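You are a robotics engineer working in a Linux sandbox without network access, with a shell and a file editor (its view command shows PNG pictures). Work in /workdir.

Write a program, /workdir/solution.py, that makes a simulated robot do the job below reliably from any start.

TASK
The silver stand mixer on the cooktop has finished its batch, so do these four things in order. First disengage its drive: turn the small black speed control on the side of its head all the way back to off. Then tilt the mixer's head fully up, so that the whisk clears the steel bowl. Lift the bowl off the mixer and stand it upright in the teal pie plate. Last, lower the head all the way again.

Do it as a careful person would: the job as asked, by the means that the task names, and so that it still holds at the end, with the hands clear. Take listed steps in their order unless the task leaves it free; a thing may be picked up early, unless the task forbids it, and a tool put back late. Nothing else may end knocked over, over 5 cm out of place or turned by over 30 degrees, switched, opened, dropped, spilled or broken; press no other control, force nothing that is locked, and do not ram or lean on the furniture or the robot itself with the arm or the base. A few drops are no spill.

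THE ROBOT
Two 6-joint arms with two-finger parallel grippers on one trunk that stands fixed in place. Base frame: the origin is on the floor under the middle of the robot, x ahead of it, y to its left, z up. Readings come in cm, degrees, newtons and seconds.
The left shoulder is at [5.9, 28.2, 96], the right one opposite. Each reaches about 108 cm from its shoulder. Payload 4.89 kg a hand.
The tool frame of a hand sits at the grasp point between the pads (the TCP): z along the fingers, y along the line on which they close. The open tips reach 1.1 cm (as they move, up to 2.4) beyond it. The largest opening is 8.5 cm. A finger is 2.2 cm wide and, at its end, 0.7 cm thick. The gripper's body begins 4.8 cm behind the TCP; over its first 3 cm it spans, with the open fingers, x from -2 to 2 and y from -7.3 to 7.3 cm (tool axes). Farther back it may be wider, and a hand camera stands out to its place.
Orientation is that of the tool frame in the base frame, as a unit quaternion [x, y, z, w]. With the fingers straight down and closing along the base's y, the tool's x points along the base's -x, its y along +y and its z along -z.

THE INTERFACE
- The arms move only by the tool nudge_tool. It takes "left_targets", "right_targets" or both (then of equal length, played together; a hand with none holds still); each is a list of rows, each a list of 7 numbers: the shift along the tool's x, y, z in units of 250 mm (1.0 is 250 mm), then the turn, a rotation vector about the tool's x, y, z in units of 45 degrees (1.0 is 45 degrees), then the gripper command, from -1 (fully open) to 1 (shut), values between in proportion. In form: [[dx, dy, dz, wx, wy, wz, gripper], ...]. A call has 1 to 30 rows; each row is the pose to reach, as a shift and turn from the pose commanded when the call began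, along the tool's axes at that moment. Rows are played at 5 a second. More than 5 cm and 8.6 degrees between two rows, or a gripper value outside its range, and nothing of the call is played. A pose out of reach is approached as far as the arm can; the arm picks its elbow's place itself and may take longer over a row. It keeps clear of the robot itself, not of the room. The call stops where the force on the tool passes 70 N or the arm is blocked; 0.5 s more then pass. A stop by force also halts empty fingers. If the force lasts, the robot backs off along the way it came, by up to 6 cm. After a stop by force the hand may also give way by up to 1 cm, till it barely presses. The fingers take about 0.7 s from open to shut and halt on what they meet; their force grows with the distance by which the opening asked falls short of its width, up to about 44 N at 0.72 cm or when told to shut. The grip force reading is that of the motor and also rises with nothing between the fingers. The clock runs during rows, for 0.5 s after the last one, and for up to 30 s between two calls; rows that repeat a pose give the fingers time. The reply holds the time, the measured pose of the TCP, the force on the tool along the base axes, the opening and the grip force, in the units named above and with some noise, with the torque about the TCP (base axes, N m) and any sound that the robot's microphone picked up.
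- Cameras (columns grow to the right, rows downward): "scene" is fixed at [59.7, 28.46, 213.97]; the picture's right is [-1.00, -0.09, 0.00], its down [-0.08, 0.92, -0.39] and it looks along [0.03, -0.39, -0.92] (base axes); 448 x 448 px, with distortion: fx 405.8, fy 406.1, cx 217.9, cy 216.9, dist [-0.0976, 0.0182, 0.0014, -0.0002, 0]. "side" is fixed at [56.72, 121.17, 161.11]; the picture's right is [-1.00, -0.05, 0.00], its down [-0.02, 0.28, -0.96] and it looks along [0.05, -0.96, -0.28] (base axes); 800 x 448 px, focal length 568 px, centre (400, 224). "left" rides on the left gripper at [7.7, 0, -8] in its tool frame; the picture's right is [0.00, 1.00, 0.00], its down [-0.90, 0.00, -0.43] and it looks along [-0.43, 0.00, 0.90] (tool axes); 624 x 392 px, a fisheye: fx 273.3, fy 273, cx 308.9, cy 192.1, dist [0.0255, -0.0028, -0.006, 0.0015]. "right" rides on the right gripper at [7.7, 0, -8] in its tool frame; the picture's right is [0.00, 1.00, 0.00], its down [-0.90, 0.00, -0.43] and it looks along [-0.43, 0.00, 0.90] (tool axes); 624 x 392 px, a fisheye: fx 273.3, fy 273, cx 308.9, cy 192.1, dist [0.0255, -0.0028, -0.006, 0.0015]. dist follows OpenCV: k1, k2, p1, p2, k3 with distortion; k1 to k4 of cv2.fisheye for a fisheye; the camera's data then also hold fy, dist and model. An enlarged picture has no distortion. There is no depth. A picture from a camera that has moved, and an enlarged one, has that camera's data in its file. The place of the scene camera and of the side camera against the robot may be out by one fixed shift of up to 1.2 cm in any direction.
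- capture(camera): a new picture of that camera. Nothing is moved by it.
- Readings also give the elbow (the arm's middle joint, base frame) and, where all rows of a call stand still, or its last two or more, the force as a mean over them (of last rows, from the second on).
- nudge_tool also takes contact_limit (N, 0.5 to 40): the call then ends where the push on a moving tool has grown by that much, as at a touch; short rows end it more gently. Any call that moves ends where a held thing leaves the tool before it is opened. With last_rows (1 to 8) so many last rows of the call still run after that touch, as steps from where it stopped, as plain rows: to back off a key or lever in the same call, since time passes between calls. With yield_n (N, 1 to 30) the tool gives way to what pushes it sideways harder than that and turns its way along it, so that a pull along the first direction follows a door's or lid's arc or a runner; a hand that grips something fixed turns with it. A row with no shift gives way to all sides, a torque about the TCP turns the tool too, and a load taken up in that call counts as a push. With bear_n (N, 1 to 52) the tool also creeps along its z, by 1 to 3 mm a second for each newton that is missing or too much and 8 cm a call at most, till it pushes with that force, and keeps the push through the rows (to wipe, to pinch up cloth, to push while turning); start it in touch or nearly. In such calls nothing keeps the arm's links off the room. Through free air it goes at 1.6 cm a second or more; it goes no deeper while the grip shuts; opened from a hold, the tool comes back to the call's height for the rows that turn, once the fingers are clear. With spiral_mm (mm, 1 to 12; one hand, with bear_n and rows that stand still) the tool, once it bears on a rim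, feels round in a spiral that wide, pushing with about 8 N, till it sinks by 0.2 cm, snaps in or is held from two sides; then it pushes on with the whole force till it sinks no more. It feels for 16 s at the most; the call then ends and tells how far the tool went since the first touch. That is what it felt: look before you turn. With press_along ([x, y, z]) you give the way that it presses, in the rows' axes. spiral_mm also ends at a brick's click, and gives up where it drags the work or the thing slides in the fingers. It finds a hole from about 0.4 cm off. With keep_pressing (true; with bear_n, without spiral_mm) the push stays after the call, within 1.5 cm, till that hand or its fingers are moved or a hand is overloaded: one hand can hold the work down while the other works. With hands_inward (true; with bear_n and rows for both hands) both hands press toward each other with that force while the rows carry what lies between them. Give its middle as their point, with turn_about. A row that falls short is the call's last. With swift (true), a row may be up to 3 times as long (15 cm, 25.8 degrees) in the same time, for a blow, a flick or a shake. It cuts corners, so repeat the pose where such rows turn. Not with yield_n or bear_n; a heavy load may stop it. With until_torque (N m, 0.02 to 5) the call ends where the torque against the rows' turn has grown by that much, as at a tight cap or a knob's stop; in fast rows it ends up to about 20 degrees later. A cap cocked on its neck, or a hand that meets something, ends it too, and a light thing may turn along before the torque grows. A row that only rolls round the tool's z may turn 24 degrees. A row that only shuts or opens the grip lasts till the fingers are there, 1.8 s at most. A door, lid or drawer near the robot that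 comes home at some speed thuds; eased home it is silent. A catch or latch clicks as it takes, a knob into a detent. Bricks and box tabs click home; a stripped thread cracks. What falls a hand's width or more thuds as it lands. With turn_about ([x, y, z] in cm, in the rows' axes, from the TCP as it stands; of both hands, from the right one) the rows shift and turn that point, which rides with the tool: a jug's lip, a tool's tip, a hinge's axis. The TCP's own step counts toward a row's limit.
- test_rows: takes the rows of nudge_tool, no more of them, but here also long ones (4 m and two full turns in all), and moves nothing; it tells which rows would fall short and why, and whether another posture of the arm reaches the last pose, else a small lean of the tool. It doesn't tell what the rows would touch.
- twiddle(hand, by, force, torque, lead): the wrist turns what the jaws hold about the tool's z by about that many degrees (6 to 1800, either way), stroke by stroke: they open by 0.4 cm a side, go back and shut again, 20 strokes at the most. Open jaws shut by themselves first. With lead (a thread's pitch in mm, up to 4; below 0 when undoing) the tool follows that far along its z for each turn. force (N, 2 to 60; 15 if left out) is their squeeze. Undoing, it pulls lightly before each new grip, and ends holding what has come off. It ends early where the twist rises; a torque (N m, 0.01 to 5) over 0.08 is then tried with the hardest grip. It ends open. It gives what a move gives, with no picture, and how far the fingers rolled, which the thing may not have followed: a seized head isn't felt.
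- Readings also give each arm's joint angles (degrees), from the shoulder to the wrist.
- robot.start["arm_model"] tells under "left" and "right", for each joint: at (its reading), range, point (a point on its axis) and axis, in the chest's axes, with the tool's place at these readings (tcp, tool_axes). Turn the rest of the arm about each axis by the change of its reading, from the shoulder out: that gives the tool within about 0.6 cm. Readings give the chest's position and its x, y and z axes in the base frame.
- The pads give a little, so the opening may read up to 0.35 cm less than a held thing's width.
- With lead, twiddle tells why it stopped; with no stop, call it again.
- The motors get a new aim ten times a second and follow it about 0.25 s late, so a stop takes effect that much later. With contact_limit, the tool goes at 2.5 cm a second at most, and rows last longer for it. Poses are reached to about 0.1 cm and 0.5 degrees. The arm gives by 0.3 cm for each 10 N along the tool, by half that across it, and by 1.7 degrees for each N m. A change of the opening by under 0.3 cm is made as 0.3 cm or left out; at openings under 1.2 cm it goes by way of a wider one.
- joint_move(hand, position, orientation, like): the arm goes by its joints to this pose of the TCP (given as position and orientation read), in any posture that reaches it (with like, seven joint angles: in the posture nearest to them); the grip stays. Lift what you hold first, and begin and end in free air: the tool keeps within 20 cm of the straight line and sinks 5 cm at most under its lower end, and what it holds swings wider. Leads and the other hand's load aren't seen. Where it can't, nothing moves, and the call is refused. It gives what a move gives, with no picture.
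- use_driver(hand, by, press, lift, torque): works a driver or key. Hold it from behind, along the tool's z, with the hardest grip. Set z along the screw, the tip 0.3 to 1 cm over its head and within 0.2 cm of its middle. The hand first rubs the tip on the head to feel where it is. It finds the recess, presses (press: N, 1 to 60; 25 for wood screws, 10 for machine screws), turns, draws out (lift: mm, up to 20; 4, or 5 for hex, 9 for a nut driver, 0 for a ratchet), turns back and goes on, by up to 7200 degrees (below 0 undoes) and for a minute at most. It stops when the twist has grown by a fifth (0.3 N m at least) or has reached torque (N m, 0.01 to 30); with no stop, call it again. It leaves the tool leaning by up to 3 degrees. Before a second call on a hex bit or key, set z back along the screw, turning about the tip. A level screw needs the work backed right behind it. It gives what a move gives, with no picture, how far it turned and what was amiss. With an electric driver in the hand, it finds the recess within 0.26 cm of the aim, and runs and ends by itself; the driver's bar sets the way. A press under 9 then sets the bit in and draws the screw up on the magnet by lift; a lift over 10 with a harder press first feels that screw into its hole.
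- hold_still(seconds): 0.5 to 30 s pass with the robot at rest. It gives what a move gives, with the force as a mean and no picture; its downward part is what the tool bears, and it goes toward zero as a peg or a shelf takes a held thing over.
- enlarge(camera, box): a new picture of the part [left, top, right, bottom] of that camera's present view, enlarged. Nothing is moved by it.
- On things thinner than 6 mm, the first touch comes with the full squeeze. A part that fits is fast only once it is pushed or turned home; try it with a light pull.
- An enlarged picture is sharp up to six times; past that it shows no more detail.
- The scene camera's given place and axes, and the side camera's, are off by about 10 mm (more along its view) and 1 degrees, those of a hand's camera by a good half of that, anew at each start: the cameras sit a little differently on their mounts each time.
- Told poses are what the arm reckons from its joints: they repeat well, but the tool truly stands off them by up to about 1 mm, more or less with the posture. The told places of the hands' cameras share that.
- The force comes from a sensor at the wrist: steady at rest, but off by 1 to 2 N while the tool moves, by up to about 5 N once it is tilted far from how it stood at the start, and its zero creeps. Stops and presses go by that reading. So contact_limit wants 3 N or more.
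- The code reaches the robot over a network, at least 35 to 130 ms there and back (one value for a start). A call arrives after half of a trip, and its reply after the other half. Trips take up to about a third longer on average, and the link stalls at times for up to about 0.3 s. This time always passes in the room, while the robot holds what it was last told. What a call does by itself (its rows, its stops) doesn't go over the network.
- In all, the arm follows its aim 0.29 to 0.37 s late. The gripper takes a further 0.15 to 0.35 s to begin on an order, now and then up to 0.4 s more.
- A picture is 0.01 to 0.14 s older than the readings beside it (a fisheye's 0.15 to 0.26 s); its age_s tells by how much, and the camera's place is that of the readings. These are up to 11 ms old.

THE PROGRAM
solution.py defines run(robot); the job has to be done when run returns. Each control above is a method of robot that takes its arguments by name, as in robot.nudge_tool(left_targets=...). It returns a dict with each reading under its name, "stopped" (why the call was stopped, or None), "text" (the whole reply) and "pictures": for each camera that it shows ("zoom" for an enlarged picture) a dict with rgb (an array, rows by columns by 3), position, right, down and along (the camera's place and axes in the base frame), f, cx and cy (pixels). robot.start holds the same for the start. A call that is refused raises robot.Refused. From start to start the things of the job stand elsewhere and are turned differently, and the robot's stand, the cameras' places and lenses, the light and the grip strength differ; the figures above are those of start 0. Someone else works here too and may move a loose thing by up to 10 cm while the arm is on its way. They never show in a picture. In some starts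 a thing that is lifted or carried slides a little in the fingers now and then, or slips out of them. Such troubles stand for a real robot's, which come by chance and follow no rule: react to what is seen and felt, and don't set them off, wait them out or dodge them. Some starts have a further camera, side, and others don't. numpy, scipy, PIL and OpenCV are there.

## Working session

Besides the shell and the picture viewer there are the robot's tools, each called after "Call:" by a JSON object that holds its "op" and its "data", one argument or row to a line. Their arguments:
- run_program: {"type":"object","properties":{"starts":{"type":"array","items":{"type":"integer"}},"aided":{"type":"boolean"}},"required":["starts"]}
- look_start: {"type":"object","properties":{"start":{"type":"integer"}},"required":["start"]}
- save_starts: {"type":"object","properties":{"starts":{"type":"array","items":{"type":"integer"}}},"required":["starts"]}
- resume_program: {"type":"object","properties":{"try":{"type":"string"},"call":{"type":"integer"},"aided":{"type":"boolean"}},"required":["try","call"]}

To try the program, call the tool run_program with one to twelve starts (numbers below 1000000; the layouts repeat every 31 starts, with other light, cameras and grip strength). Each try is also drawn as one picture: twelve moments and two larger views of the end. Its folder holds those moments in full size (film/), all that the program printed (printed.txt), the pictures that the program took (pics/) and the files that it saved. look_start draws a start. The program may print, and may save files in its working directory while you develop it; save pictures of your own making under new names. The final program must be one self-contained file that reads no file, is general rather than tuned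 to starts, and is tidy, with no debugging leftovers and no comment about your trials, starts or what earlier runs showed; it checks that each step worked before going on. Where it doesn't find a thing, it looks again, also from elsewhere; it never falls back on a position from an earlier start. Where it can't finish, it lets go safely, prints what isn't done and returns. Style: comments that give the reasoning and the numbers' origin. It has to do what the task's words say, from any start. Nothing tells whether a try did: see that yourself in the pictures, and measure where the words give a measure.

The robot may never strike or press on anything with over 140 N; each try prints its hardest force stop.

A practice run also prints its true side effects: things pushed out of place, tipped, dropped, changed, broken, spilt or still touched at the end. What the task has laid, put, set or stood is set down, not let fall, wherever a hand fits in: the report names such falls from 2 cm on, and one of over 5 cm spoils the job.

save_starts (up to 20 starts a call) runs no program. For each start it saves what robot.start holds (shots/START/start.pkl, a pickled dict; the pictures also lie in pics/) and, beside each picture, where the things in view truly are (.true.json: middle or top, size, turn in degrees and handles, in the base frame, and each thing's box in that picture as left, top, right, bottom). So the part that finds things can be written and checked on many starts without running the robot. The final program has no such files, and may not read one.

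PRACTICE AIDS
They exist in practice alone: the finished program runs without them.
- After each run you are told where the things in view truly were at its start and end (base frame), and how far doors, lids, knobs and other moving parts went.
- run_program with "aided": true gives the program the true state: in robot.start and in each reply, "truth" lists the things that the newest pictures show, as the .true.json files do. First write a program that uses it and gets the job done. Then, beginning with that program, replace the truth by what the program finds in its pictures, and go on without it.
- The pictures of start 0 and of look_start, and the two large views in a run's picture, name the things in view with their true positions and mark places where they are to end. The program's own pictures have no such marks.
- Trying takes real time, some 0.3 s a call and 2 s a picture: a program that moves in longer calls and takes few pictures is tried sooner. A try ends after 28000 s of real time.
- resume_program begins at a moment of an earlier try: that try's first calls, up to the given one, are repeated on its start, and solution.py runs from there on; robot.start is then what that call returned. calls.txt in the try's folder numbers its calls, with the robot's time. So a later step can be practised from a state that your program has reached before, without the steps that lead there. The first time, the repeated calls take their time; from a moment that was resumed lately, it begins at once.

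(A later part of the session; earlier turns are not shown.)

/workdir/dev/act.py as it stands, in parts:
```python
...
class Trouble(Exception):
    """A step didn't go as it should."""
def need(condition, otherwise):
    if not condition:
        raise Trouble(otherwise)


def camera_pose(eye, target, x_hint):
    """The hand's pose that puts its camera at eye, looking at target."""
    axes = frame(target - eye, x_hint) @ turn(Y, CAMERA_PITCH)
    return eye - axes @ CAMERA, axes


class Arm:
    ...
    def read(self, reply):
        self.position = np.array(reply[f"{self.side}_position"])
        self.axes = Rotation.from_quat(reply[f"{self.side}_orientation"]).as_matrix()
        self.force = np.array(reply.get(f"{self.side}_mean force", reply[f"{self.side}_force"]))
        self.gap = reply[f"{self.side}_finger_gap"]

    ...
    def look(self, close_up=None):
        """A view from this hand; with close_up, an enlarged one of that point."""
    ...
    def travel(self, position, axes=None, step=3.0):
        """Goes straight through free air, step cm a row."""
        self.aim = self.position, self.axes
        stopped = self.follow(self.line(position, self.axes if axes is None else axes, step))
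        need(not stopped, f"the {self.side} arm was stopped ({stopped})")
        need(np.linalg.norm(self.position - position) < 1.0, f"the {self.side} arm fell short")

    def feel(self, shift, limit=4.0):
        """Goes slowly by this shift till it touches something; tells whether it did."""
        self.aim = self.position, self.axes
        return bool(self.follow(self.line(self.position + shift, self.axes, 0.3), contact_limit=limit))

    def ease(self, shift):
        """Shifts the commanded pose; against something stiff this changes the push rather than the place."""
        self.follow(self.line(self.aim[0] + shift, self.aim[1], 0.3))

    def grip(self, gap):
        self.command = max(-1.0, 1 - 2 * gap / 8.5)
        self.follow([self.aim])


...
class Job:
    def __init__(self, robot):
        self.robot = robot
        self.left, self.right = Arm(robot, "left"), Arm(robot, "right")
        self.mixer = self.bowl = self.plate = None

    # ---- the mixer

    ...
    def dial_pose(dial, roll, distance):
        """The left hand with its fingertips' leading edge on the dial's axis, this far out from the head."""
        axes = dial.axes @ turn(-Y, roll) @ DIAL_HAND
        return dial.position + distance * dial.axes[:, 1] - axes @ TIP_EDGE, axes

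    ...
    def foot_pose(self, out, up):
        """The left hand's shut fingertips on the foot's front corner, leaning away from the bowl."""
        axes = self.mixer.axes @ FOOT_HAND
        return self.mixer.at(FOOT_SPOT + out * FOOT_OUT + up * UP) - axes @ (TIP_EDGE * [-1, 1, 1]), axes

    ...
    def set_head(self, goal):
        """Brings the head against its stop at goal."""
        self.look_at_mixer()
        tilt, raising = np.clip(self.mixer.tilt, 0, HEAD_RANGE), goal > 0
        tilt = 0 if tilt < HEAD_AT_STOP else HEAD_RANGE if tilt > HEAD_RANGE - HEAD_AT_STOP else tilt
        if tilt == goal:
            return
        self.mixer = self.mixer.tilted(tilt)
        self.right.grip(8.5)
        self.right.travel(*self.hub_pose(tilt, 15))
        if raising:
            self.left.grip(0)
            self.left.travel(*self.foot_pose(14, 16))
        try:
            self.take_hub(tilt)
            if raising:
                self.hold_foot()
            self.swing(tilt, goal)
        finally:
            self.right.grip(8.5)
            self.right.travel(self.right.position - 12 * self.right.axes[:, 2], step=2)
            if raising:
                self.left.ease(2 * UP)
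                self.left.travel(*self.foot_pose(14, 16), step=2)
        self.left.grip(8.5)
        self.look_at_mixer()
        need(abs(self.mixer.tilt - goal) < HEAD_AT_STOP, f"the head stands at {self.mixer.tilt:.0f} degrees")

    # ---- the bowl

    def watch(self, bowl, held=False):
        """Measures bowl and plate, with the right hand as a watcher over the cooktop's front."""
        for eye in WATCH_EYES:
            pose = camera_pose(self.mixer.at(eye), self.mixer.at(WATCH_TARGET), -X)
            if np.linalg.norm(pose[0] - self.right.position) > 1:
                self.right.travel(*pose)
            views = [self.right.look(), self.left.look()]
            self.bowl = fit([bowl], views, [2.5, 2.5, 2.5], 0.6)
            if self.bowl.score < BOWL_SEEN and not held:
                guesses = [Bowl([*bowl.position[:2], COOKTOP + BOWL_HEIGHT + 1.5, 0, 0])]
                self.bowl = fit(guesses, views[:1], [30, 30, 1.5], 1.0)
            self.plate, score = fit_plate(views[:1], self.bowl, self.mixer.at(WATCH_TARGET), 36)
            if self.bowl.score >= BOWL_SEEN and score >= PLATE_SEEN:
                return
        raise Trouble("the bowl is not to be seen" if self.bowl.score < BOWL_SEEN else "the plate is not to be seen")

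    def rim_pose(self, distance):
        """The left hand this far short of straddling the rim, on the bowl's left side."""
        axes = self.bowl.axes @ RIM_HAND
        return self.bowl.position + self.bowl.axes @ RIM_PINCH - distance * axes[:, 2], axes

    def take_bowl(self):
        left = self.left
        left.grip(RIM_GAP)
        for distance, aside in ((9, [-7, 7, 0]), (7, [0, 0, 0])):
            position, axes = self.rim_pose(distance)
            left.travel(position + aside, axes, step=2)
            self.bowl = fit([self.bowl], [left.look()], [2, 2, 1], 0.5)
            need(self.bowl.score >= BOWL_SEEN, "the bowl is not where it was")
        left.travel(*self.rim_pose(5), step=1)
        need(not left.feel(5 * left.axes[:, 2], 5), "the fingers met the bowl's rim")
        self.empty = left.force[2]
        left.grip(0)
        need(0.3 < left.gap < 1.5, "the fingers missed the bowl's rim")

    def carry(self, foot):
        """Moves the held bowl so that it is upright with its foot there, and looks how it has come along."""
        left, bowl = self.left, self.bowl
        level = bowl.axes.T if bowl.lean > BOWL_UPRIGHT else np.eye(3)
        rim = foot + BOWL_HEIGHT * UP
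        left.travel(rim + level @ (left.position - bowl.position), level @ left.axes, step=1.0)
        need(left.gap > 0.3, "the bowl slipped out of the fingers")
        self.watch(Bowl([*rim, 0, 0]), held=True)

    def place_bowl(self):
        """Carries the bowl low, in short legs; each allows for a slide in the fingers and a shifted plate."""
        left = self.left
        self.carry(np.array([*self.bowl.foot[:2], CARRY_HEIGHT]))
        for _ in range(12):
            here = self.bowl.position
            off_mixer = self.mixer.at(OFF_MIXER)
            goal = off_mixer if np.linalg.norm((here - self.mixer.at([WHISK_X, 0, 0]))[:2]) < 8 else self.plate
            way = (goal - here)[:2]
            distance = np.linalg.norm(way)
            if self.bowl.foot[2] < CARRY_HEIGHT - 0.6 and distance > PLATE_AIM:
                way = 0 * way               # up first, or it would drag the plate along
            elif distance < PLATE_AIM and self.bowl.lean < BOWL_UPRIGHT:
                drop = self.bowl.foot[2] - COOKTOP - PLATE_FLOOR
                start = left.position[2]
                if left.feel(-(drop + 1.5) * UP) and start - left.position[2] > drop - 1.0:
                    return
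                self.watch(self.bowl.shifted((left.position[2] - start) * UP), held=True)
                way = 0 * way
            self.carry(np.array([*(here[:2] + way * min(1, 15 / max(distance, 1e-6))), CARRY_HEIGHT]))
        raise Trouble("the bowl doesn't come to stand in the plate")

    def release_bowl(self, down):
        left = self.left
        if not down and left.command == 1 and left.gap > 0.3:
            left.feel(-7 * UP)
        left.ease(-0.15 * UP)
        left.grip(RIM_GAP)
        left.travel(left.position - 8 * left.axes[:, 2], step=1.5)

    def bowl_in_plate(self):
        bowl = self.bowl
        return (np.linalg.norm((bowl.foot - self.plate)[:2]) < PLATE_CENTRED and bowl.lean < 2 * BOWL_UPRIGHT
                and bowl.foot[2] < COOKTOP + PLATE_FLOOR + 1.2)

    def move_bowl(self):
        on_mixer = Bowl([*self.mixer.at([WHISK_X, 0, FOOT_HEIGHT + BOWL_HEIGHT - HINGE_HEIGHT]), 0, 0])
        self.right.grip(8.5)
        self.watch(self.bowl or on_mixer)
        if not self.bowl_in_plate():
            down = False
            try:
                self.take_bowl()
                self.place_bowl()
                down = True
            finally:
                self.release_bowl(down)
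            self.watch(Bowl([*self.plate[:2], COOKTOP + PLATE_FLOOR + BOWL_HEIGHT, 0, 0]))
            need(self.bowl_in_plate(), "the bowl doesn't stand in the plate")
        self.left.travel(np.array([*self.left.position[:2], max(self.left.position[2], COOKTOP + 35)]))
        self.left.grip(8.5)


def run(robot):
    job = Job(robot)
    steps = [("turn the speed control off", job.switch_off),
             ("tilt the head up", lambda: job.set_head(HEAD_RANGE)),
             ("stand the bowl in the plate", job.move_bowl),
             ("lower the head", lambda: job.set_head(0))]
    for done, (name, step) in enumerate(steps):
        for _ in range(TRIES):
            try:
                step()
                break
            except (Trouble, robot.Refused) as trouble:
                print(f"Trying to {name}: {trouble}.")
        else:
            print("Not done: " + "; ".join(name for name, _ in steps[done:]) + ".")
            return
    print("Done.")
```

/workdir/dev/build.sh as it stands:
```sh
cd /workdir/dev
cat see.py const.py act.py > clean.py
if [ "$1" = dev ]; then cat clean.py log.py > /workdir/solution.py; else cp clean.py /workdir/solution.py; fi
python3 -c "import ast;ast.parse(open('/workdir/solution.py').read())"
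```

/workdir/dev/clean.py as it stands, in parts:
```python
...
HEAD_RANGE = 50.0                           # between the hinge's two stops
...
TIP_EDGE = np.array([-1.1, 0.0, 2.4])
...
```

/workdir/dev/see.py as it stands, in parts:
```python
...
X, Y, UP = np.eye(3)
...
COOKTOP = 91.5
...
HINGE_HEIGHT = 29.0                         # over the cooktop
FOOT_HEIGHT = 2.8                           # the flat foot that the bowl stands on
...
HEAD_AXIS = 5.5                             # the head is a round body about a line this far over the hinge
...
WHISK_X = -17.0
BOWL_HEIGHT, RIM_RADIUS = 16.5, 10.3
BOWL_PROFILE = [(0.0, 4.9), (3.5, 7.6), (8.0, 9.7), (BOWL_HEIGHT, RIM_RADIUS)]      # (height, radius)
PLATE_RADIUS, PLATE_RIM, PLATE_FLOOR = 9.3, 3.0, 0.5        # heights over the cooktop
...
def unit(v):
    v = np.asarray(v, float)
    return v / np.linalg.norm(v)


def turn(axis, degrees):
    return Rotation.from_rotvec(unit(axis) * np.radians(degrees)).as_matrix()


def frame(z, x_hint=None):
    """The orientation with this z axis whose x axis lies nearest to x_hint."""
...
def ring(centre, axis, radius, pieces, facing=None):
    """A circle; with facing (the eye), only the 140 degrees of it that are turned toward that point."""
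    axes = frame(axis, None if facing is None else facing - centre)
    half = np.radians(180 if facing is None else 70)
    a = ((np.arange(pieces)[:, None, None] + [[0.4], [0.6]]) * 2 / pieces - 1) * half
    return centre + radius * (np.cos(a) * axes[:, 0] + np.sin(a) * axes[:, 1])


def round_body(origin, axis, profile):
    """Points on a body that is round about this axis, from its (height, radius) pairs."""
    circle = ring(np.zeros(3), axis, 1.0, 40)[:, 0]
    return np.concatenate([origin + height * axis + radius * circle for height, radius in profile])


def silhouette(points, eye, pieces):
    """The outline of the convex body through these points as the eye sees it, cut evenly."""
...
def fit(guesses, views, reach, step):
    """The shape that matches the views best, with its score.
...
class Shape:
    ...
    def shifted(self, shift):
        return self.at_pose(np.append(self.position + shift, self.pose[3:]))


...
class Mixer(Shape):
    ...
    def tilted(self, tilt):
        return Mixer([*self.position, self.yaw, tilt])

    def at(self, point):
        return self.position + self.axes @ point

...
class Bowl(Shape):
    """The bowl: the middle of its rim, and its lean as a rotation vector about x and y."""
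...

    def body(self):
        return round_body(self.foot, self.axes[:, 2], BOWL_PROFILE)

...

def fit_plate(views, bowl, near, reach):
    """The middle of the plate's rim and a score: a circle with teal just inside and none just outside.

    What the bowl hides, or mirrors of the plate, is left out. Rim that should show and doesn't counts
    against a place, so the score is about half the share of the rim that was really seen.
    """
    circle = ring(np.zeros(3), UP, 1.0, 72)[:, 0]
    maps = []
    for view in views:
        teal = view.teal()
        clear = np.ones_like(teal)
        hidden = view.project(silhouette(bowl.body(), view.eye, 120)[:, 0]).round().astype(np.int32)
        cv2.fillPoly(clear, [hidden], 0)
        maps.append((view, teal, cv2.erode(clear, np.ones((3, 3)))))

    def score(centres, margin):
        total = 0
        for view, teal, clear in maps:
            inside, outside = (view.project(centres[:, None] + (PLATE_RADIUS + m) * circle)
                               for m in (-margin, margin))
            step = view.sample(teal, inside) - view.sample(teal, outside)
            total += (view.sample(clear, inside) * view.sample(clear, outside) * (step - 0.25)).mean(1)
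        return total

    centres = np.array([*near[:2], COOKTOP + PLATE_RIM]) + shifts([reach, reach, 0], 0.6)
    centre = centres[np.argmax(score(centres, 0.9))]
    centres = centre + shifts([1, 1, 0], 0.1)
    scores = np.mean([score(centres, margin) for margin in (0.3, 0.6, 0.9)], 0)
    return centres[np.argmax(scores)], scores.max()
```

```bash
cd /workdir/dev && cat > const.py <<'EOF'


# ---------------------------------------------------------------- how the hands work

# The hand camera's nominal place in tool axes, and how far its view is pitched toward the fingers.
CAMERA, CAMERA_PITCH = np.array([7.7, 0.0, -8.0]), 25.5
FINGER_HALF_WIDTH, FINGERTIP = 1.1, 2.4     # the tips reach this far beyond the TCP when they are nearly shut
WIDE_OPEN = 8.5
ARM_STIFFNESS = 66.0                        # newtons for each cm across the tool

# Places for the left camera that lie well over everything on the cooktop, to search from.
STATIONS = [(54, 34, 132), (48, 24, 142), (62, 34, 140)]

# Orientations and places from here on are in the mixer's axes.
# The left hand reaches the mixer's side from the front, which keeps its wrist off the wall on the left.
SIDE_HAND = frame([np.sin(np.radians(60)), -np.cos(np.radians(60)), 0], Y)
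SIDE_VIEWS = [([-28.5, 28.3, 7.5], 2.4), ([-36, 34, 13], 10)]       # (TCP, how far to search)

DIAL_HAND = frame([np.sin(np.radians(48)), -np.cos(np.radians(48)), 0], Y)
DIAL_GAP = 4.2              # 0.8 cm to spare on each side of the disc
DIAL_STROKE = 35            # the most that the slanted hand can swing about the control's axis in one go
DIAL_OVERRUN = 6            # past off, for the picture's error and the arm's give; the pads slip at the stop
DIAL_OFF = 3                # the picture gives the angle to about a degree

HUB_HAND = frame(X, -UP)    # straight at the nose, with the camera underneath
HUB_PINCH = np.array([-26.4, 0, HEAD_AXIS])
HUB_LEAD = 1.4              # the hub is short, so it is held by the pads' ends, this far ahead of the TCP
HUB_GAP = 5.5               # narrow enough that the tips land on the nose round the hub
HEAD_STIFFNESS = 14.0       # newtons for each degree that the hand goes on against a stop
HEAD_AT_STOP = 3.0          # the picture gives the tilt to about a degree

# The foot's front corner is the one bit of the mixer's base that the bowl leaves free.
FOOT_OUT = unit([-0.65, 0.76, 0])
FOOT_HAND = frame(-FOOT_OUT * np.cos(np.radians(56)) - UP * np.sin(np.radians(56)), FOOT_OUT)
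FOOT_SPOT = np.array([-24.3, 6.0, FOOT_HEIGHT - HINGE_HEIGHT])
FOOT_PRESS = 1.2            # cm of the arm's give, about 20 N

# Places for the right camera over the cooktop's front edge; farther right, the wrist would meet the fridge.
WATCH_EYES = [(-61, 1, 8), (-63, 1, 18), (-65, 6, 0)]
WATCH_TARGET = np.array([-22, 16, -22.0])
WATCH_DISTANCE = 30         # in front of the plate, to leave room for the bowl and the left hand

# The left hand pinches the left side of the rim (in the bowl's axes). It leans 30 degrees away from the
# raised head, and is rolled to the slope of the wall.
RIM_HAND = turn(X, -4) @ frame([0.5, 0, -0.866], -X)
RIM_PINCH = np.array([0, 10.05, -1.3])      # the whole pad lies on the wall
RIM_GAP, RIM_HELD = 4.0, (0.3, 1.5)         # the opening on the way in, and with the curved wall between the pads
CARRY_HEIGHT = COOKTOP + PLATE_RIM + 1.3    # of the bowl's foot: clear of the plate's rim, yet no real fall
CARRY_LEG = 8.0
BESIDE_MIXER = np.array([-19, 15, 0])       # out sideways first, from under the whisk
BOWL_UPRIGHT = 3.0
PLATE_AIM, PLATE_CENTRED = 0.6, 2.2         # the plate's floor is 2 cm wider in radius than the bowl's foot

# The least scores of a true find, about midway between those of true and of chance matches.
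MIXER_SEEN, DIAL_SEEN, FRONT_SEEN, BOWL_SEEN, HELD_SEEN, PLATE_SEEN = 0.27, 0.2, 0.2, 0.22, 0.13, 0.05
TRIES = 5
EOF
python3 - <<'EOF'
s=open('/workdir/dev/see.py').read()
s=s.replace("BOWL_PROFILE = [(0.0, 4.9), (3.5, 7.6), (8.0, 9.7), (BOWL_HEIGHT, RIM_RADIUS)]      # (height, radius)",
"BOWL_PROFILE = [(0.0, 4.9), (2.5, 7.3), (5.2, 8.9), (8.0, 9.7), (BOWL_HEIGHT, RIM_RADIUS)]      # (height, radius)")
s=s.replace('''    def body(self):
        return round_body(self.foot''','''    @classmethod
    def along(cls, rim, up):
        """The bowl with the middle of its rim there and its axis pointing that way."""
        across = np.cross(UP, up)
        sine = np.linalg.norm(across)
        return cls([*rim, *across[:2] * np.degrees(np.arctan2(sine, up[2])) / (sine + 1e-9)])

    def body(self):
        return round_body(self.foot''')
s=s.replace('''def fit_plate(''','''class HeldBowl(Bowl):
    """The bowl as the hand that holds it sees it: the near rim fills the picture, the fingers hide the far one."""

    def outline(self, eye):
        up = self.axes[:, 2]
        return np.concatenate([ring(self.position, up, RIM_RADIUS, 60), ring(self.position, up, RIM_RADIUS, 30, eye),
                               silhouette(self.body(), eye, 60)])


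def fit_plate(''')
open('/workdir/dev/see.py','w').write(s)

s=open('/workdir/dev/act.py').read()
s=s.replace("1 - 2 * gap / 8.5","1 - 2 * gap / WIDE_OPEN").replace("grip(8.5)","grip(WIDE_OPEN)")
s=s.replace("- axes @ TIP_EDGE, axes","- axes @ [-FINGER_HALF_WIDTH, 0, FINGERTIP], axes")
s=s.replace("- axes @ (TIP_EDGE * [-1, 1, 1]), axes","- axes @ [FINGER_HALF_WIDTH, 0, FINGERTIP], axes")
s=s.replace('''        if tilt == goal:
            return
        self.mixer = self.mixer.tilted(tilt)''','''        self.mixer = self.mixer.tilted(tilt)''')
a=s.index("    # ---- the bowl"); b=s.index("def run(robot)")
s=s[:a]+'''    # ---- the bowl

    def watch(self):
        """Yields the right hand's views of the cooktop, from one place after another."""
        for offset in WATCH_EYES:
            eye = self.mixer.at(offset)
            if self.plate is not None:
                eye[0] = min(eye[0], self.plate[0] - WATCH_DISTANCE)
            position, axes = camera_pose(eye, self.mixer.at(WATCH_TARGET), -X)
            if np.linalg.norm(position - self.right.position) > 3:
                self.right.travel(position, axes)
            yield self.right.look()

    def look_at_plate(self, left_view):
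        for view in self.watch():
            plate, score = fit_plate([view, left_view], self.bowl, self.mixer.at(WATCH_TARGET), 36)
            if score >= PLATE_SEEN:
                self.plate = plate
                return
        raise Trouble("the plate is not to be seen")

    def look_at_free_bowl(self):
        """Measures the bowl, and the plate. Not where it should be, it may have been moved or lie askew."""
        left_view = self.left.look()
        for view in self.watch():
            bowl = fit([self.bowl], [view, left_view], [2.4, 2.4, 2.4], 0.6)
            if bowl.score < BOWL_SEEN:
                foot = np.array([*self.bowl.foot[:2], COOKTOP + 2.4])
                axes = [UP] + [turn(UP, way) @ turn(X, lean) @ UP for lean in (12, 24) for way in range(0, 360, 45)]
                guesses = [Bowl.along(foot + BOWL_HEIGHT * up, up) for up in axes]
                bowl = fit(guesses, [view, left_view], [15, 15, 1.2], 1.2)
            if bowl.score >= BOWL_SEEN:
                self.bowl = bowl
                return self.look_at_plate(left_view)
        raise Trouble("the bowl is not to be seen")

    def look_at_held_bowl(self):
        """Measures the bowl, and the plate. In the pinch it can only swing, droop a little and sink."""
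        left = self.left
        need(left.gap > RIM_HELD[0], "the bowl slipped out of the fingers")
        guesses = []
        for swing in range(-16, 17, 2):
            for droop in (-3, 0, 3):
                axes = left.axes @ turn(Y, swing) @ RIM_HAND.T @ turn(X, droop)
                guesses += [HeldBowl.along(left.position - axes @ (RIM_PINCH + sink * UP), axes[:, 2])
                            for sink in np.arange(-0.6, 2.5, 0.3)]
        view = left.look()
        bowl = fit(guesses, [view], [0, 0, 0], 0.35)
        need(bowl.score >= HELD_SEEN, "the bowl doesn't sit in the fingers as it should")
        self.bowl = Bowl(bowl.pose)
        self.look_at_plate(view)

    def rim_pose(self, distance):
        """The left hand this far short of straddling the rim."""
        axes = self.bowl.axes @ RIM_HAND
        return self.bowl.position + self.bowl.axes @ RIM_PINCH - distance * axes[:, 2], axes

    def take_bowl(self):
        left = self.left
        left.grip(RIM_GAP)
        for distance, aside in ((9, [-7, 7, 0]), (7, [0, 0, 0])):
            position, axes = self.rim_pose(distance)
            left.travel(position + aside, axes, step=2)
            bowl = fit([self.bowl], [left.look()], [2, 2, 1], 0.5)
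            need(bowl.score >= BOWL_SEEN, "the bowl is not where it was")
            self.bowl = bowl
        left.travel(*self.rim_pose(5), step=1)
        need(not left.feel(5 * left.axes[:, 2], 5), "the fingers met the bowl's rim")
        left.grip(0)
        need(RIM_HELD[0] < left.gap < RIM_HELD[1], "the fingers missed the bowl's rim")

    def carry(self, shift):
        """Takes the held bowl by this level shift, upright and at carrying height, and looks at it anew."""
        left, bowl = self.left, self.bowl
        rim = np.array([*bowl.position[:2] + shift, CARRY_HEIGHT + BOWL_HEIGHT])
        self.bowl = Bowl([*rim, 0, 0])
        left.travel(rim + bowl.axes.T @ (left.position - bowl.position), bowl.axes.T @ left.axes, step=1.0)
        self.look_at_held_bowl()

    def lower_bowl(self):
        """Lowers the held bowl till it touches; tells whether that was on the plate's floor, not on its rim."""
        left, start = self.left, self.left.position[2]
        drop = self.bowl.foot[2] - COOKTOP - PLATE_FLOOR
        touched = left.feel(-(drop + 1.5) * UP)
        self.look_at_held_bowl()
        return touched and start - left.position[2] > drop - 1.0 and self.bowl_in_plate()

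    def place_bowl(self):
        """Carries the bowl in short legs; each allows for a slide in the fingers and for a shifted plate."""
        for _ in range(20):
            here = self.bowl.position
            on_mixer = np.linalg.norm((here - self.mixer.at([WHISK_X, 0, 0]))[:2]) < RIM_RADIUS
            way = ((self.mixer.at(BESIDE_MIXER) if on_mixer else self.plate) - here)[:2]
            distance = np.linalg.norm(way)
            if distance < PLATE_AIM and self.bowl.lean < BOWL_UPRIGHT:
                if self.lower_bowl():
                    return
                self.carry(0)
            elif self.bowl.foot[2] < CARRY_HEIGHT - 0.6:
                self.carry(0)               # up first, or it would drag what is under it along
            else:
                self.carry(way / max(1, distance / CARRY_LEG))
        raise Trouble("the bowl doesn't come to stand in the plate")

    def release_bowl(self, standing):
        """Lets go and draws back; a bowl that is still in the air is first set down where it is."""
        left = self.left
        if left.command == 1 and left.gap > RIM_HELD[0]:
            if not standing:
                start = left.position
                left.feel(-7 * UP)
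                self.bowl = self.bowl.shifted(left.position - start)
            left.ease(-0.15 * UP)           # the touch took 4 N of its weight; this gives the rest over
        left.grip(RIM_GAP)
        left.travel(left.position - 9 * left.axes[:, 2], step=1.5)

    def bowl_in_plate(self):
        bowl = self.bowl
        return (np.linalg.norm((bowl.foot - self.plate)[:2]) < PLATE_CENTRED and bowl.lean < 2 * BOWL_UPRIGHT
                and bowl.foot[2] < COOKTOP + PLATE_FLOOR + 1.2)

    def move_bowl(self):
        if self.bowl is None:
            self.bowl = Bowl([*self.mixer.at([WHISK_X, 0, FOOT_HEIGHT + BOWL_HEIGHT - HINGE_HEIGHT]), 0, 0])
        self.look_at_free_bowl()
        if not self.bowl_in_plate():
            standing = False
            try:
                self.take_bowl()
                self.place_bowl()
                standing = True
            finally:
                self.release_bowl(standing)
            self.look_at_free_bowl()
            need(self.bowl_in_plate(), "the bowl doesn't stand in the plate")
        self.left.travel(np.array([*self.left.position[:2], max(self.left.position[2], COOKTOP + 35)]))
        self.left.grip(WIDE_OPEN)


'''+s[b:]
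open('/workdir/dev/act.py','w').write(s)
EOF
bash build.sh dev && python3 -c "import clean"
```

```text
(no output)
```

Call:
{"op": "run_program", "data": {
  "starts": [1,6,11],
  "aided": true
}}

```text
start 1: the program ran to its end; ended at 236 s after 125 calls; force stops 0; side effects: none; picture: runs/012_start1/film.png
truly, at the start (base frame, cm): silver mixer speed dial middle [87.0, -7.5, 126.0], turned to 30.0 degrees (shut 0.0, open 120.0); silver mixer head middle [83.0, -15.0, 125.8], turned to -0.0 degrees (shut 0.0, open 50.0); mixing bowl middle [76.5, -15.0, 102.6], turned -90.0 degrees; pie plate middle [61.3, 11.8, 93.0], turned -148.0 degrees; glass jar middle [55.0, -20.5, 98.2], turned -90.0 degrees; mug middle [58.0, -31.5, 96.2], turned 110.0 degrees; silver mixer whisk middle [76.5, -15.0, 107.6], turned to 5300.5 degrees (shut 0.0, open 360.0)
truly, at the end (base frame, cm): silver mixer speed dial middle [87.0, -7.5, 126.0], turned to 0.0 degrees (shut 0.0, open 120.0); silver mixer head middle [83.0, -15.0, 125.8], turned to -0.0 degrees (shut 0.0, open 50.0); mixing bowl middle [61.4, 12.3, 100.2], turned -90.0 degrees; pie plate middle [61.3, 11.8, 93.0], turned -148.0 degrees; glass jar middle [55.0, -20.5, 98.2], turned -90.0 degrees; silver mixer whisk middle [76.5, -14.9, 107.6], turned to 25164.5 degrees (shut 0.0, open 360.0); mug middle [58.0, -31.5, 96.2], turned 110.0 degrees; stand mixer middle [82.0, -15.0, 105.2], turned -90.0 degrees; front left burner knob middle [105.9, 20.0, 109.5], turned to 0.0 degrees (shut 0.0, open 270.0)
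truly, parts that move: silver mixer speed dial turns from 0 (shut) to 120 (open) degrees: 30 at the start, -0 to 30.4 on the way, 0 at the end; silver mixer head turns from 0 (shut) to 50 (open) degrees: -0 at the start, -0 to 50 on the way, -0 at the end; silver mixer whisk turns from 0 (shut) to 360 (open) degrees: 5300.5 at the start, 5300.5 to 25164.5 on the way, 25164.5 at the end; oven dial turns from 0 (shut) to 280 (open) degrees: 0 at the start, 0 to 0 on the way, 0 at the end; front left burner knob turns from 0 (shut) to 270 (open) degrees: 0 at the start, 0 to 0 on the way, 0 at the end; front right burner knob turns from 0 (shut) to 270 (open) degrees: 0 at the start, 0 to 0 on the way, 0 at the end; back left burner knob turns from 0 (shut) to 270 (open) degrees: 0 at the start, 0 to 0 on the way, 0 at the end; back right burner knob turns from 0 (shut) to 270 (open) degrees: 0 at the start, 0 to 0 on the way, 0 at the end
Done.

start 6: the program ran to its end; ended at 236 s after 119 calls; force stops 0; side effects: none; picture: runs/012_start6/film.png
truly, at the start (base frame, cm): silver mixer speed dial middle [92.0, -2.5, 126.0], turned to 30.0 degrees (shut 0.0, open 120.0); silver mixer head middle [88.0, -10.0, 125.8], turned to -0.0 degrees (shut 0.0, open 50.0); mixing bowl middle [81.5, -10.0, 102.6], turned -90.0 degrees; pie plate middle [79.9, 18.2, 93.0], turned 129.0 degrees; glass jar middle [60.0, -15.5, 98.2], turned -90.0 degrees; mug middle [63.0, -26.5, 96.2], turned 110.0 degrees
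truly, at the end (base frame, cm): silver mixer speed dial middle [92.0, -2.5, 126.0], turned to 0.0 degrees (shut 0.0, open 120.0); silver mixer head middle [88.0, -10.0, 125.8], turned to -0.0 degrees (shut 0.0, open 50.0); mixing bowl middle [80.3, 18.3, 100.2], turned -85.0 degrees; pie plate middle [79.9, 18.2, 93.0], turned 129.0 degrees; glass jar middle [60.0, -15.5, 98.2], turned -90.0 degrees; silver mixer whisk middle [81.5, -10.0, 107.6], turned to 25738.5 degrees (shut 0.0, open 360.0); mug middle [63.0, -26.5, 96.2], turned 110.0 degrees; stand mixer middle [87.0, -10.0, 105.2], turned -90.0 degrees
truly, parts that move: silver mixer speed dial turns from 0 (shut) to 120 (open) degrees: 30 at the start, -0 to 30.3 on the way, 0 at the end; silver mixer head turns from 0 (shut) to 50 (open) degrees: -0 at the start, -0 to 50 on the way, -0 at the end; silver mixer whisk turns from 0 (shut) to 360 (open) degrees: 14024.8 at the start, 14024.8 to 25738.5 on the way, 25738.5 at the end; oven dial turns from 0 (shut) to 280 (open) degrees: 0 at the start, 0 to 0 on the way, 0 at the end; front left burner knob turns from 0 (shut) to 270 (open) degrees: 0 at the start, 0 to 0 on the way, 0 at the end; front right burner knob turns from 0 (shut) to 270 (open) degrees: 0 at the start, 0 to 0 on the way, 0 at the end; back left burner knob turns from 0 (shut) to 270 (open) degrees: 0 at the start, 0 to 0 on the way, 0 at the end; back right burner knob turns from 0 (shut) to 270 (open) degrees: 0 at the start, 0 to 0 on the way, 0 at the end
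Done.

start 11: the program ran to its end; ended at 241 s after 122 calls; force stops 0; side effects: none; picture: runs/012_start11/film.png
truly, at the start (base frame, cm): silver mixer speed dial middle [92.0, -7.5, 126.0], turned to 30.0 degrees (shut 0.0, open 120.0); silver mixer head middle [88.0, -15.0, 125.8], turned to -0.0 degrees (shut 0.0, open 50.0); mixing bowl middle [81.5, -15.0, 102.6], turned -90.0 degrees; pie plate middle [58.3, -5.7, 93.0], turned -7.0 degrees
truly, at the end (base frame, cm): silver mixer speed dial middle [92.0, -7.5, 126.0], turned to 0.0 degrees (shut 0.0, open 120.0); silver mixer head middle [88.0, -15.0, 125.8], turned to -0.0 degrees (shut 0.0, open 50.0); mixing bowl middle [58.0, -6.0, 100.2], turned -98.0 degrees; pie plate middle [58.3, -5.7, 93.0], turned -7.0 degrees; glass jar middle [60.0, -20.5, 98.2], turned -90.0 degrees; silver mixer whisk middle [81.5, -15.0, 107.6], turned to 24937.0 degrees (shut 0.0, open 360.0); mug middle [63.0, -31.5, 96.2], turned 110.0 degrees; stand mixer middle [87.0, -15.0, 105.2], turned -90.0 degrees
truly, parts that move: silver mixer speed dial turns from 0 (shut) to 120 (open) degrees: 30 at the start, -0 to 30.5 on the way, 0 at the end; silver mixer head turns from 0 (shut) to 50 (open) degrees: -0 at the start, -0 to 50 on the way, -0 at the end; silver mixer whisk turns from 0 (shut) to 360 (open) degrees: 14755.4 at the start, 14755.4 to 24937 on the way, 24937 at the end; oven dial turns from 0 (shut) to 280 (open) degrees: 0 at the start, 0 to 0 on the way, 0 at the end; front left burner knob turns from 0 (shut) to 270 (open) degrees: 0 at the start, 0 to 0 on the way, 0 at the end; front right burner knob turns from 0 (shut) to 270 (open) degrees: 0 at the start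, 0 to 0 on the way, 0 at the end; back left burner knob turns from 0 (shut) to 270 (open) degrees: 0 at the start, 0 to 0 on the way, 0 at the end; back right burner knob turns from 0 (shut) to 270 (open) degrees: 0 at the start, 0 to 0 on the way, 0 at the end
Done.
```

View /workdir/runs/012_start11/film.png

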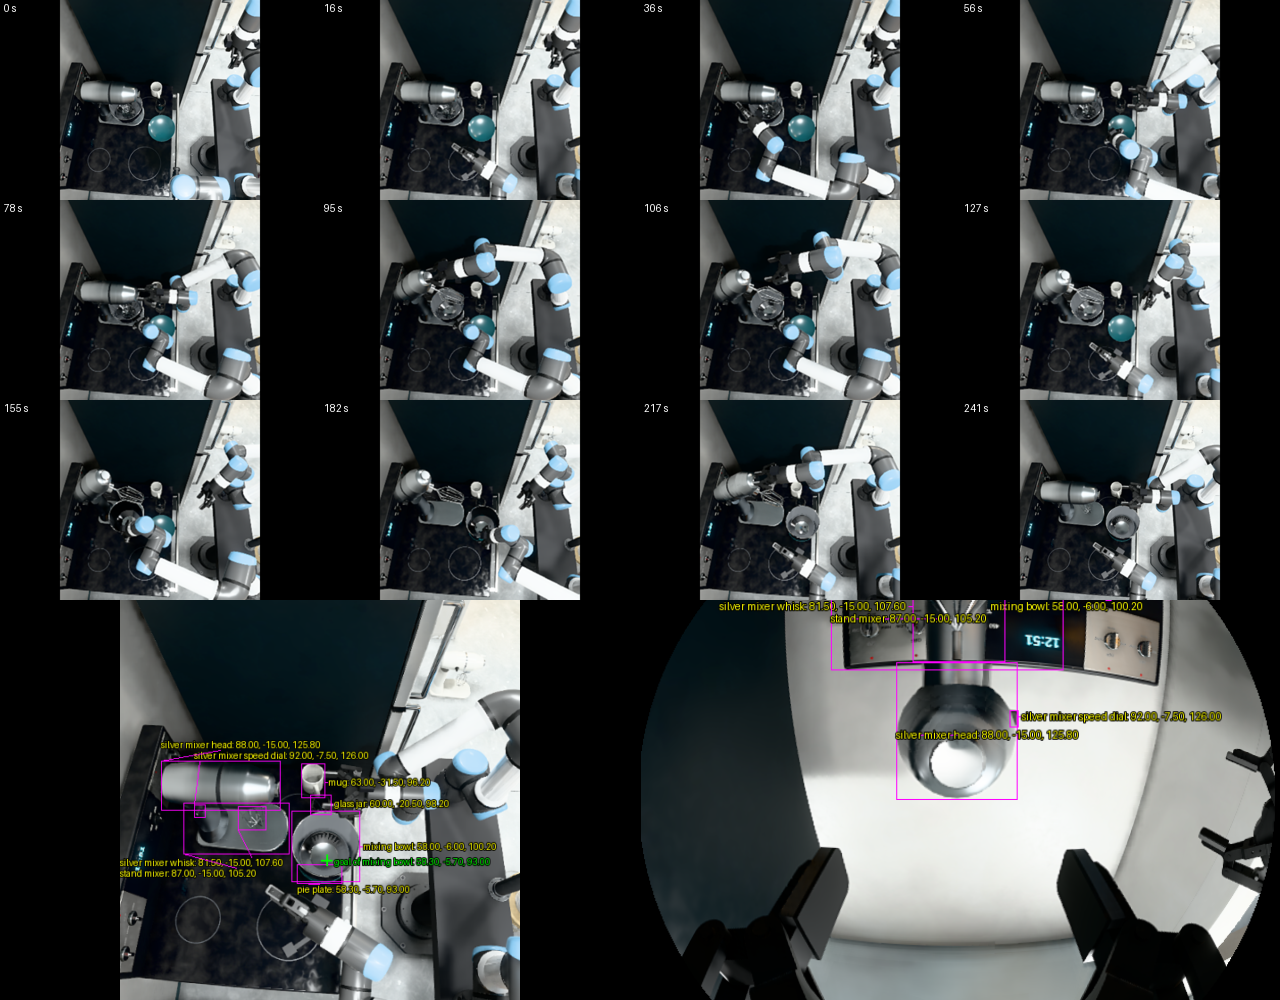

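```bash
cd /workdir/runs && sed -n '55,200p' 012_start11/log.txt | cut -c1-170
```

```text
  . l travel<look_at_mixer 118.7 [ 70.53  13.45 128.04] F [-3.83 -1.87  1.47] gap 8.47 
FIT Mixer ['l'] [ 98.35 -15.05 121.22   0.11  49.05] score 0.32 ERR [-0.15 -0.05  0.72  0.11 -0.85]  0.6s
  . r travel<watch 123.2 [ 47.61 -12.15 124.8 ] F [-1.04 -0.95  0.21] gap 8.52 
FIT Bowl ['r', 'l'] [ 80.41 -15.55 111.07  -2.25   1.62] score 0.35 ERR [-0.29 -0.15  0.22 -2.25  1.62] true tilt 0 0.5s
FIT plate [58.32 -5.89 94.5 ] score 0.57 ERR [ 0.02 -0.19]
  . l grip<take_bowl 126.5 [ 70.52  13.44 128.04] F [-3.39 -1.7   1.59] gap 3.96 
  . l travel<take_bowl 133.3 [ 69.25   3.04 117.91] F [-0.8 -0.4  0.3] gap 3.96 
  . l travel<take_bowl 134.8 [ 69.18   2.31 117.25] F [-1.07 -0.56 -0.13] gap 3.96 
FIT Bowl ['l'] [ 80.78 -15.18 111.11  -0.14   0.79] score 0.51 ERR [ 0.08  0.22  0.26 -0.14  0.79] true tilt 0 0.3s
  . l travel<take_bowl 137.4 [ 77.3   -4.71 115.89] F [-0.27 -0.52  0.19] gap 3.96 
FIT Bowl ['l'] [ 80.85 -15.25 111.11  -0.05   0.52] score 0.53 ERR [ 0.15  0.15  0.26 -0.05  0.52] true tilt 0 0.2s
  . l travel<take_bowl 139.4 [ 78.33  -4.93 114.12] F [-0.93 -0.53 -0.02] gap 3.96 
  . l feel<take_bowl 144.0 [ 80.85  -5.22 109.8 ] F [-0.81 -0.48 -0.03] gap 3.96 
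  . l grip<take_bowl 145.9 [ 80.8   -5.17 109.75] F [-1.1  -0.31 -0.15] gap 0.72 
  . l travel<carry 147.7 [ 80.78  -5.18 110.94] F [-0.9  -0.18 -5.77] gap 0.72 
FIT HeldBowl ['l'] [ 80.75 -14.92 112.55  -1.19  -0.56] score 0.23 ERR [-0.15  0.38  0.3  -1.19 -0.56] true tilt 2 0.8s
  . r travel<watch 151.3 [ 38.94 -12.67 125.63] F [-0.88 -0.45 -0.28] gap 8.52 
FIT plate [58.12 -5.99 94.5 ] score 0.54 ERR [-0.18 -0.29]
  . l travel<carry 154.9 [ 79.98   2.83 110.95] F [-0.74 -0.43 -5.72] gap 0.72 
FIT HeldBowl ['l'] [ 80.36  -6.93 112.2    0.26  -0.03] score 0.23 ERR [ 0.16  0.17  0.25  0.26 -0.03] true tilt 0 0.7s
FIT plate [58.12 -5.99 94.5 ] score 0.57 ERR [-0.18 -0.29]
  . l travel<carry 159.1 [ 79.01   9.69 110.96] F [-0.43 -0.37 -6.13] gap 0.72 
FIT HeldBowl ['l'] [ 79.24  -0.16 112.31   0.12  -0.06] score 0.28 ERR [ 0.04  0.14  0.26  0.12 -0.06] true tilt 1 0.8s
FIT plate [58.22 -5.99 94.5 ] score 0.56 ERR [-0.08 -0.29]
  . l travel<carry 163.6 [ 71.27   7.51 110.91] F [-0.69  0.06 -5.69] gap 0.67 
FIT HeldBowl ['l'] [ 71.37  -2.31 111.82   1.03  -0.5 ] score 0.24 ERR [ 0.07 -0.01  0.27  1.03 -0.5 ] true tilt 1 0.7s
FIT plate [58.12 -6.09 94.5 ] score 0.52 ERR [-0.18 -0.39]
  . l travel<carry 168.1 [ 63.58   5.32 111.22] F [-0.76 -0.25 -6.22] gap 0.67 
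FIT HeldBowl ['l'] [ 63.7   -4.49 112.21   0.08  -1.24] score 0.27 ERR [ 0.1   0.11  0.16  0.08 -1.24] true tilt 1 0.8s
FIT plate [58.32 -5.89 94.5 ] score 0.47 ERR [ 0.02 -0.19]
  . l travel<carry 171.8 [ 58.19   3.92 111.29] F [-0.72 -0.48 -6.43] gap 0.67 
FIT HeldBowl ['l'] [ 58.55  -5.82 112.29  -0.52   0.9 ] score 0.26 ERR [ 0.55  0.18  0.14 -0.52  0.9 ] true tilt 1 0.7s
FIT plate [58.32 -5.79 94.5 ] score 0.39 ERR [ 0.02 -0.09]
  . l feel<lower_bowl 176.9 [ 58.22   3.94 107.64] F [-1.3 -0.3 -4.2] gap 0.67 stopped in row 15 (left hand): the force on the tool changed by as much as was asked; the c
FIT HeldBowl ['l'] [ 57.95  -5.9  108.76   0.06   0.76] score 0.27 ERR [-0.05  0.1   0.31  0.06  0.76] true tilt 1 0.8s
FIT plate [57.92 -5.89 94.5 ] score 0.12 ERR [-0.38 -0.19]
  . l ease<release_bowl 179.8 [ 58.13   3.98 107.63] F [-0.26  0.02 -1.43] gap 0.67 
  . l grip<release_bowl 182.2 [ 58.12   3.99 107.63] F [-0.86 -0.86 -0.51] gap 4.03 
  . l travel<release_bowl 184.7 [ 54.02   4.53 115.44] F [-0.67  0.04 -0.31] gap 4.03 
FIT Bowl ['r', 'l'] [ 58.07  -6.01 108.34   0.56   0.41] score 0.51 ERR [ 0.07 -0.01 -0.11  0.56  0.41] true tilt 0 0.4s
FIT plate [58.12 -5.69 94.5 ] score 0.16 ERR [-0.18  0.01]
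  . l travel<move_bowl 187.8 [ 54.04   4.55 126.46] F [-0.25 -0.44  0.09] gap 4.03 
  . l grip<move_bowl 190.0 [ 54.04   4.55 126.45] F [-0.1  -0.61 -0.11] gap 8.52 
  . l travel<look_at_mixer 195.3 [ 69.79  13.11 128.07] F [-3.43 -1.88  1.18] gap 8.52 
FIT Mixer ['l'] [ 98.99 -15.38 121.39   0.46  48.02] score 0.31 ERR [ 0.49 -0.38  0.89  0.46 -1.88]  0.6s
  . r grip<set_head 197.3 [ 38.92 -12.66 125.64] F [-0.22 -0.3   0.34] gap 8.52 
  . r travel<set_head 201.2 [ 71.32 -15.59 151.17] F [-0.28 -2.66  1.93] gap 8.52 
  . r travel<take_hub 203.3 [ 78.65 -15.55 147.83] F [-0.66 -2.93  0.94] gap 8.52 
FIT Mixer ['r'] [ 98.39 -14.98 120.62   0.44  49.32] score 0.25 ERR [-0.11  0.02  0.12  0.44 -0.58]  0.3s
  . r grip<take_hub 205.6 [ 78.65 -15.55 147.85] F [-0.76 -3.26  1.62] gap 5.52 
  . r travel<take_hub 207.6 [ 82.7  -15.12 145.86] F [-0.51 -2.99  1.69] gap 5.52 
  . r feel<take_hub 210.2 [ 84.88 -15.02 144.97] F [-1.2 -2.8  2.5] gap 5.57 stopped in row 10 (right hand): the force on the tool changed by as much as was asked; the co
  . r ease<take_hub 211.8 [ 84.48 -15.09 145.08] F [-0.39 -2.4   1.12] gap 5.52 
  . r grip<take_hub 213.7 [ 84.34 -15.02 145.22] F [-1.86 -1.07  2.72] gap 4.39 
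  . r go<swing 216.8 [ 79.93 -15.   142.16] F [5.03 2.16 9.49] gap 4.39 | L [-3.3 -1.7  1.3] 128.07 
  . r go<swing 219.9 [ 75.89 -15.03 138.  ] F [-0.16  3.26  9.77] gap 4.39 | L [-3.3 -1.3  0.9] 128.08 
  . r go<swing 223.1 [ 72.8  -15.02 133.16] F [-3.26  1.13  8.14] gap 4.39 | L [-3.3 -1.6  1.1] 128.09 
  . r go<swing 226.2 [ 70.75 -15.   127.74] F [-6.92  3.    6.99] gap 4.39 | L [-3.  -1.4  0.8] 128.09 
  . r go<swing 227.6 [ 70.65 -15.04 127.26] F [-5.15  3.64  6.12] gap 4.39 | L [-3.4 -1.2  0.9] 128.09 
  . r go<swing 228.9 [ 70.55 -15.03 126.76] F [-5.13  2.24  5.56] gap 4.39 | L [-3.7 -1.4  0.7] 128.09 
  . r go<swing 230.2 [ 70.46 -15.04 126.28] F [-4.97  3.76  4.98] gap 4.39 | L [-3.1 -1.5  1.1] 128.09 
  . r go<swing 231.6 [ 70.46 -15.05 126.23] F [-0.51  4.3  13.87] gap 4.39 | L [-3.3 -1.9  1.1] 128.09 
  . r go<swing 232.9 [ 70.47 -15.04 126.25] F [-4.36  1.12  8.27] gap 4.39 | L [-3.5 -1.7  0.9] 128.09 
  . r grip<set_head 236.1 [ 70.49 -15.04 126.2 ] F [-0.61 -4.21  2.85] gap 8.52 
  . r travel<set_head 238.4 [ 58.61 -15.42 125.99] F [-1.04 -4.05  1.6 ] gap 8.52 
  . l grip<set_head 239.7 [ 69.79  13.1  128.07] F [-3.64 -1.83  0.75] gap 8.52 
  . l travel<look_at_mixer 241.1 [ 69.61  13.12 128.32] F [-3.16 -1.07  1.03] gap 8.52 
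FIT Mixer ['l'] [ 98.15 -15.03 121.38  -0.63  -0.98] score 0.42 ERR [-0.35 -0.03  0.88 -0.63 -0.98]  0.7s
Done.
```

```bash
cd /workdir/dev && python3 - <<'EOF'
s=open('act.py').read()
s=s.replace('''        self.mixer = self.bowl = self.plate = None
''','''        self.mixer = self.bowl = self.plate = None
        self.head_stop = 0          # the stop that the head should rest on, if any; a running mixer's is down
''')
s=s.replace('''        tilt = 0 if tilt < HEAD_AT_STOP else HEAD_RANGE if tilt > HEAD_RANGE - HEAD_AT_STOP else tilt
''','''        if self.head_stop is not None and abs(tilt - self.head_stop) < HEAD_AT_STOP:
            tilt = self.head_stop
''')
s=s.replace('''            self.swing(tilt, goal)
''','''            self.head_stop = None
            self.swing(tilt, goal)
            self.head_stop = goal
''')
open('act.py','w').write(s)
s=open('const.py').read()
s=s.replace("HEAD_AT_STOP = 3.0          # the picture gives the tilt to about a degree","HEAD_AT_STOP = 4.0          # the picture gives the tilt to about two degrees")
open('const.py','w').write(s)
EOF
bash build.sh dev
```

```text
(no output)
```

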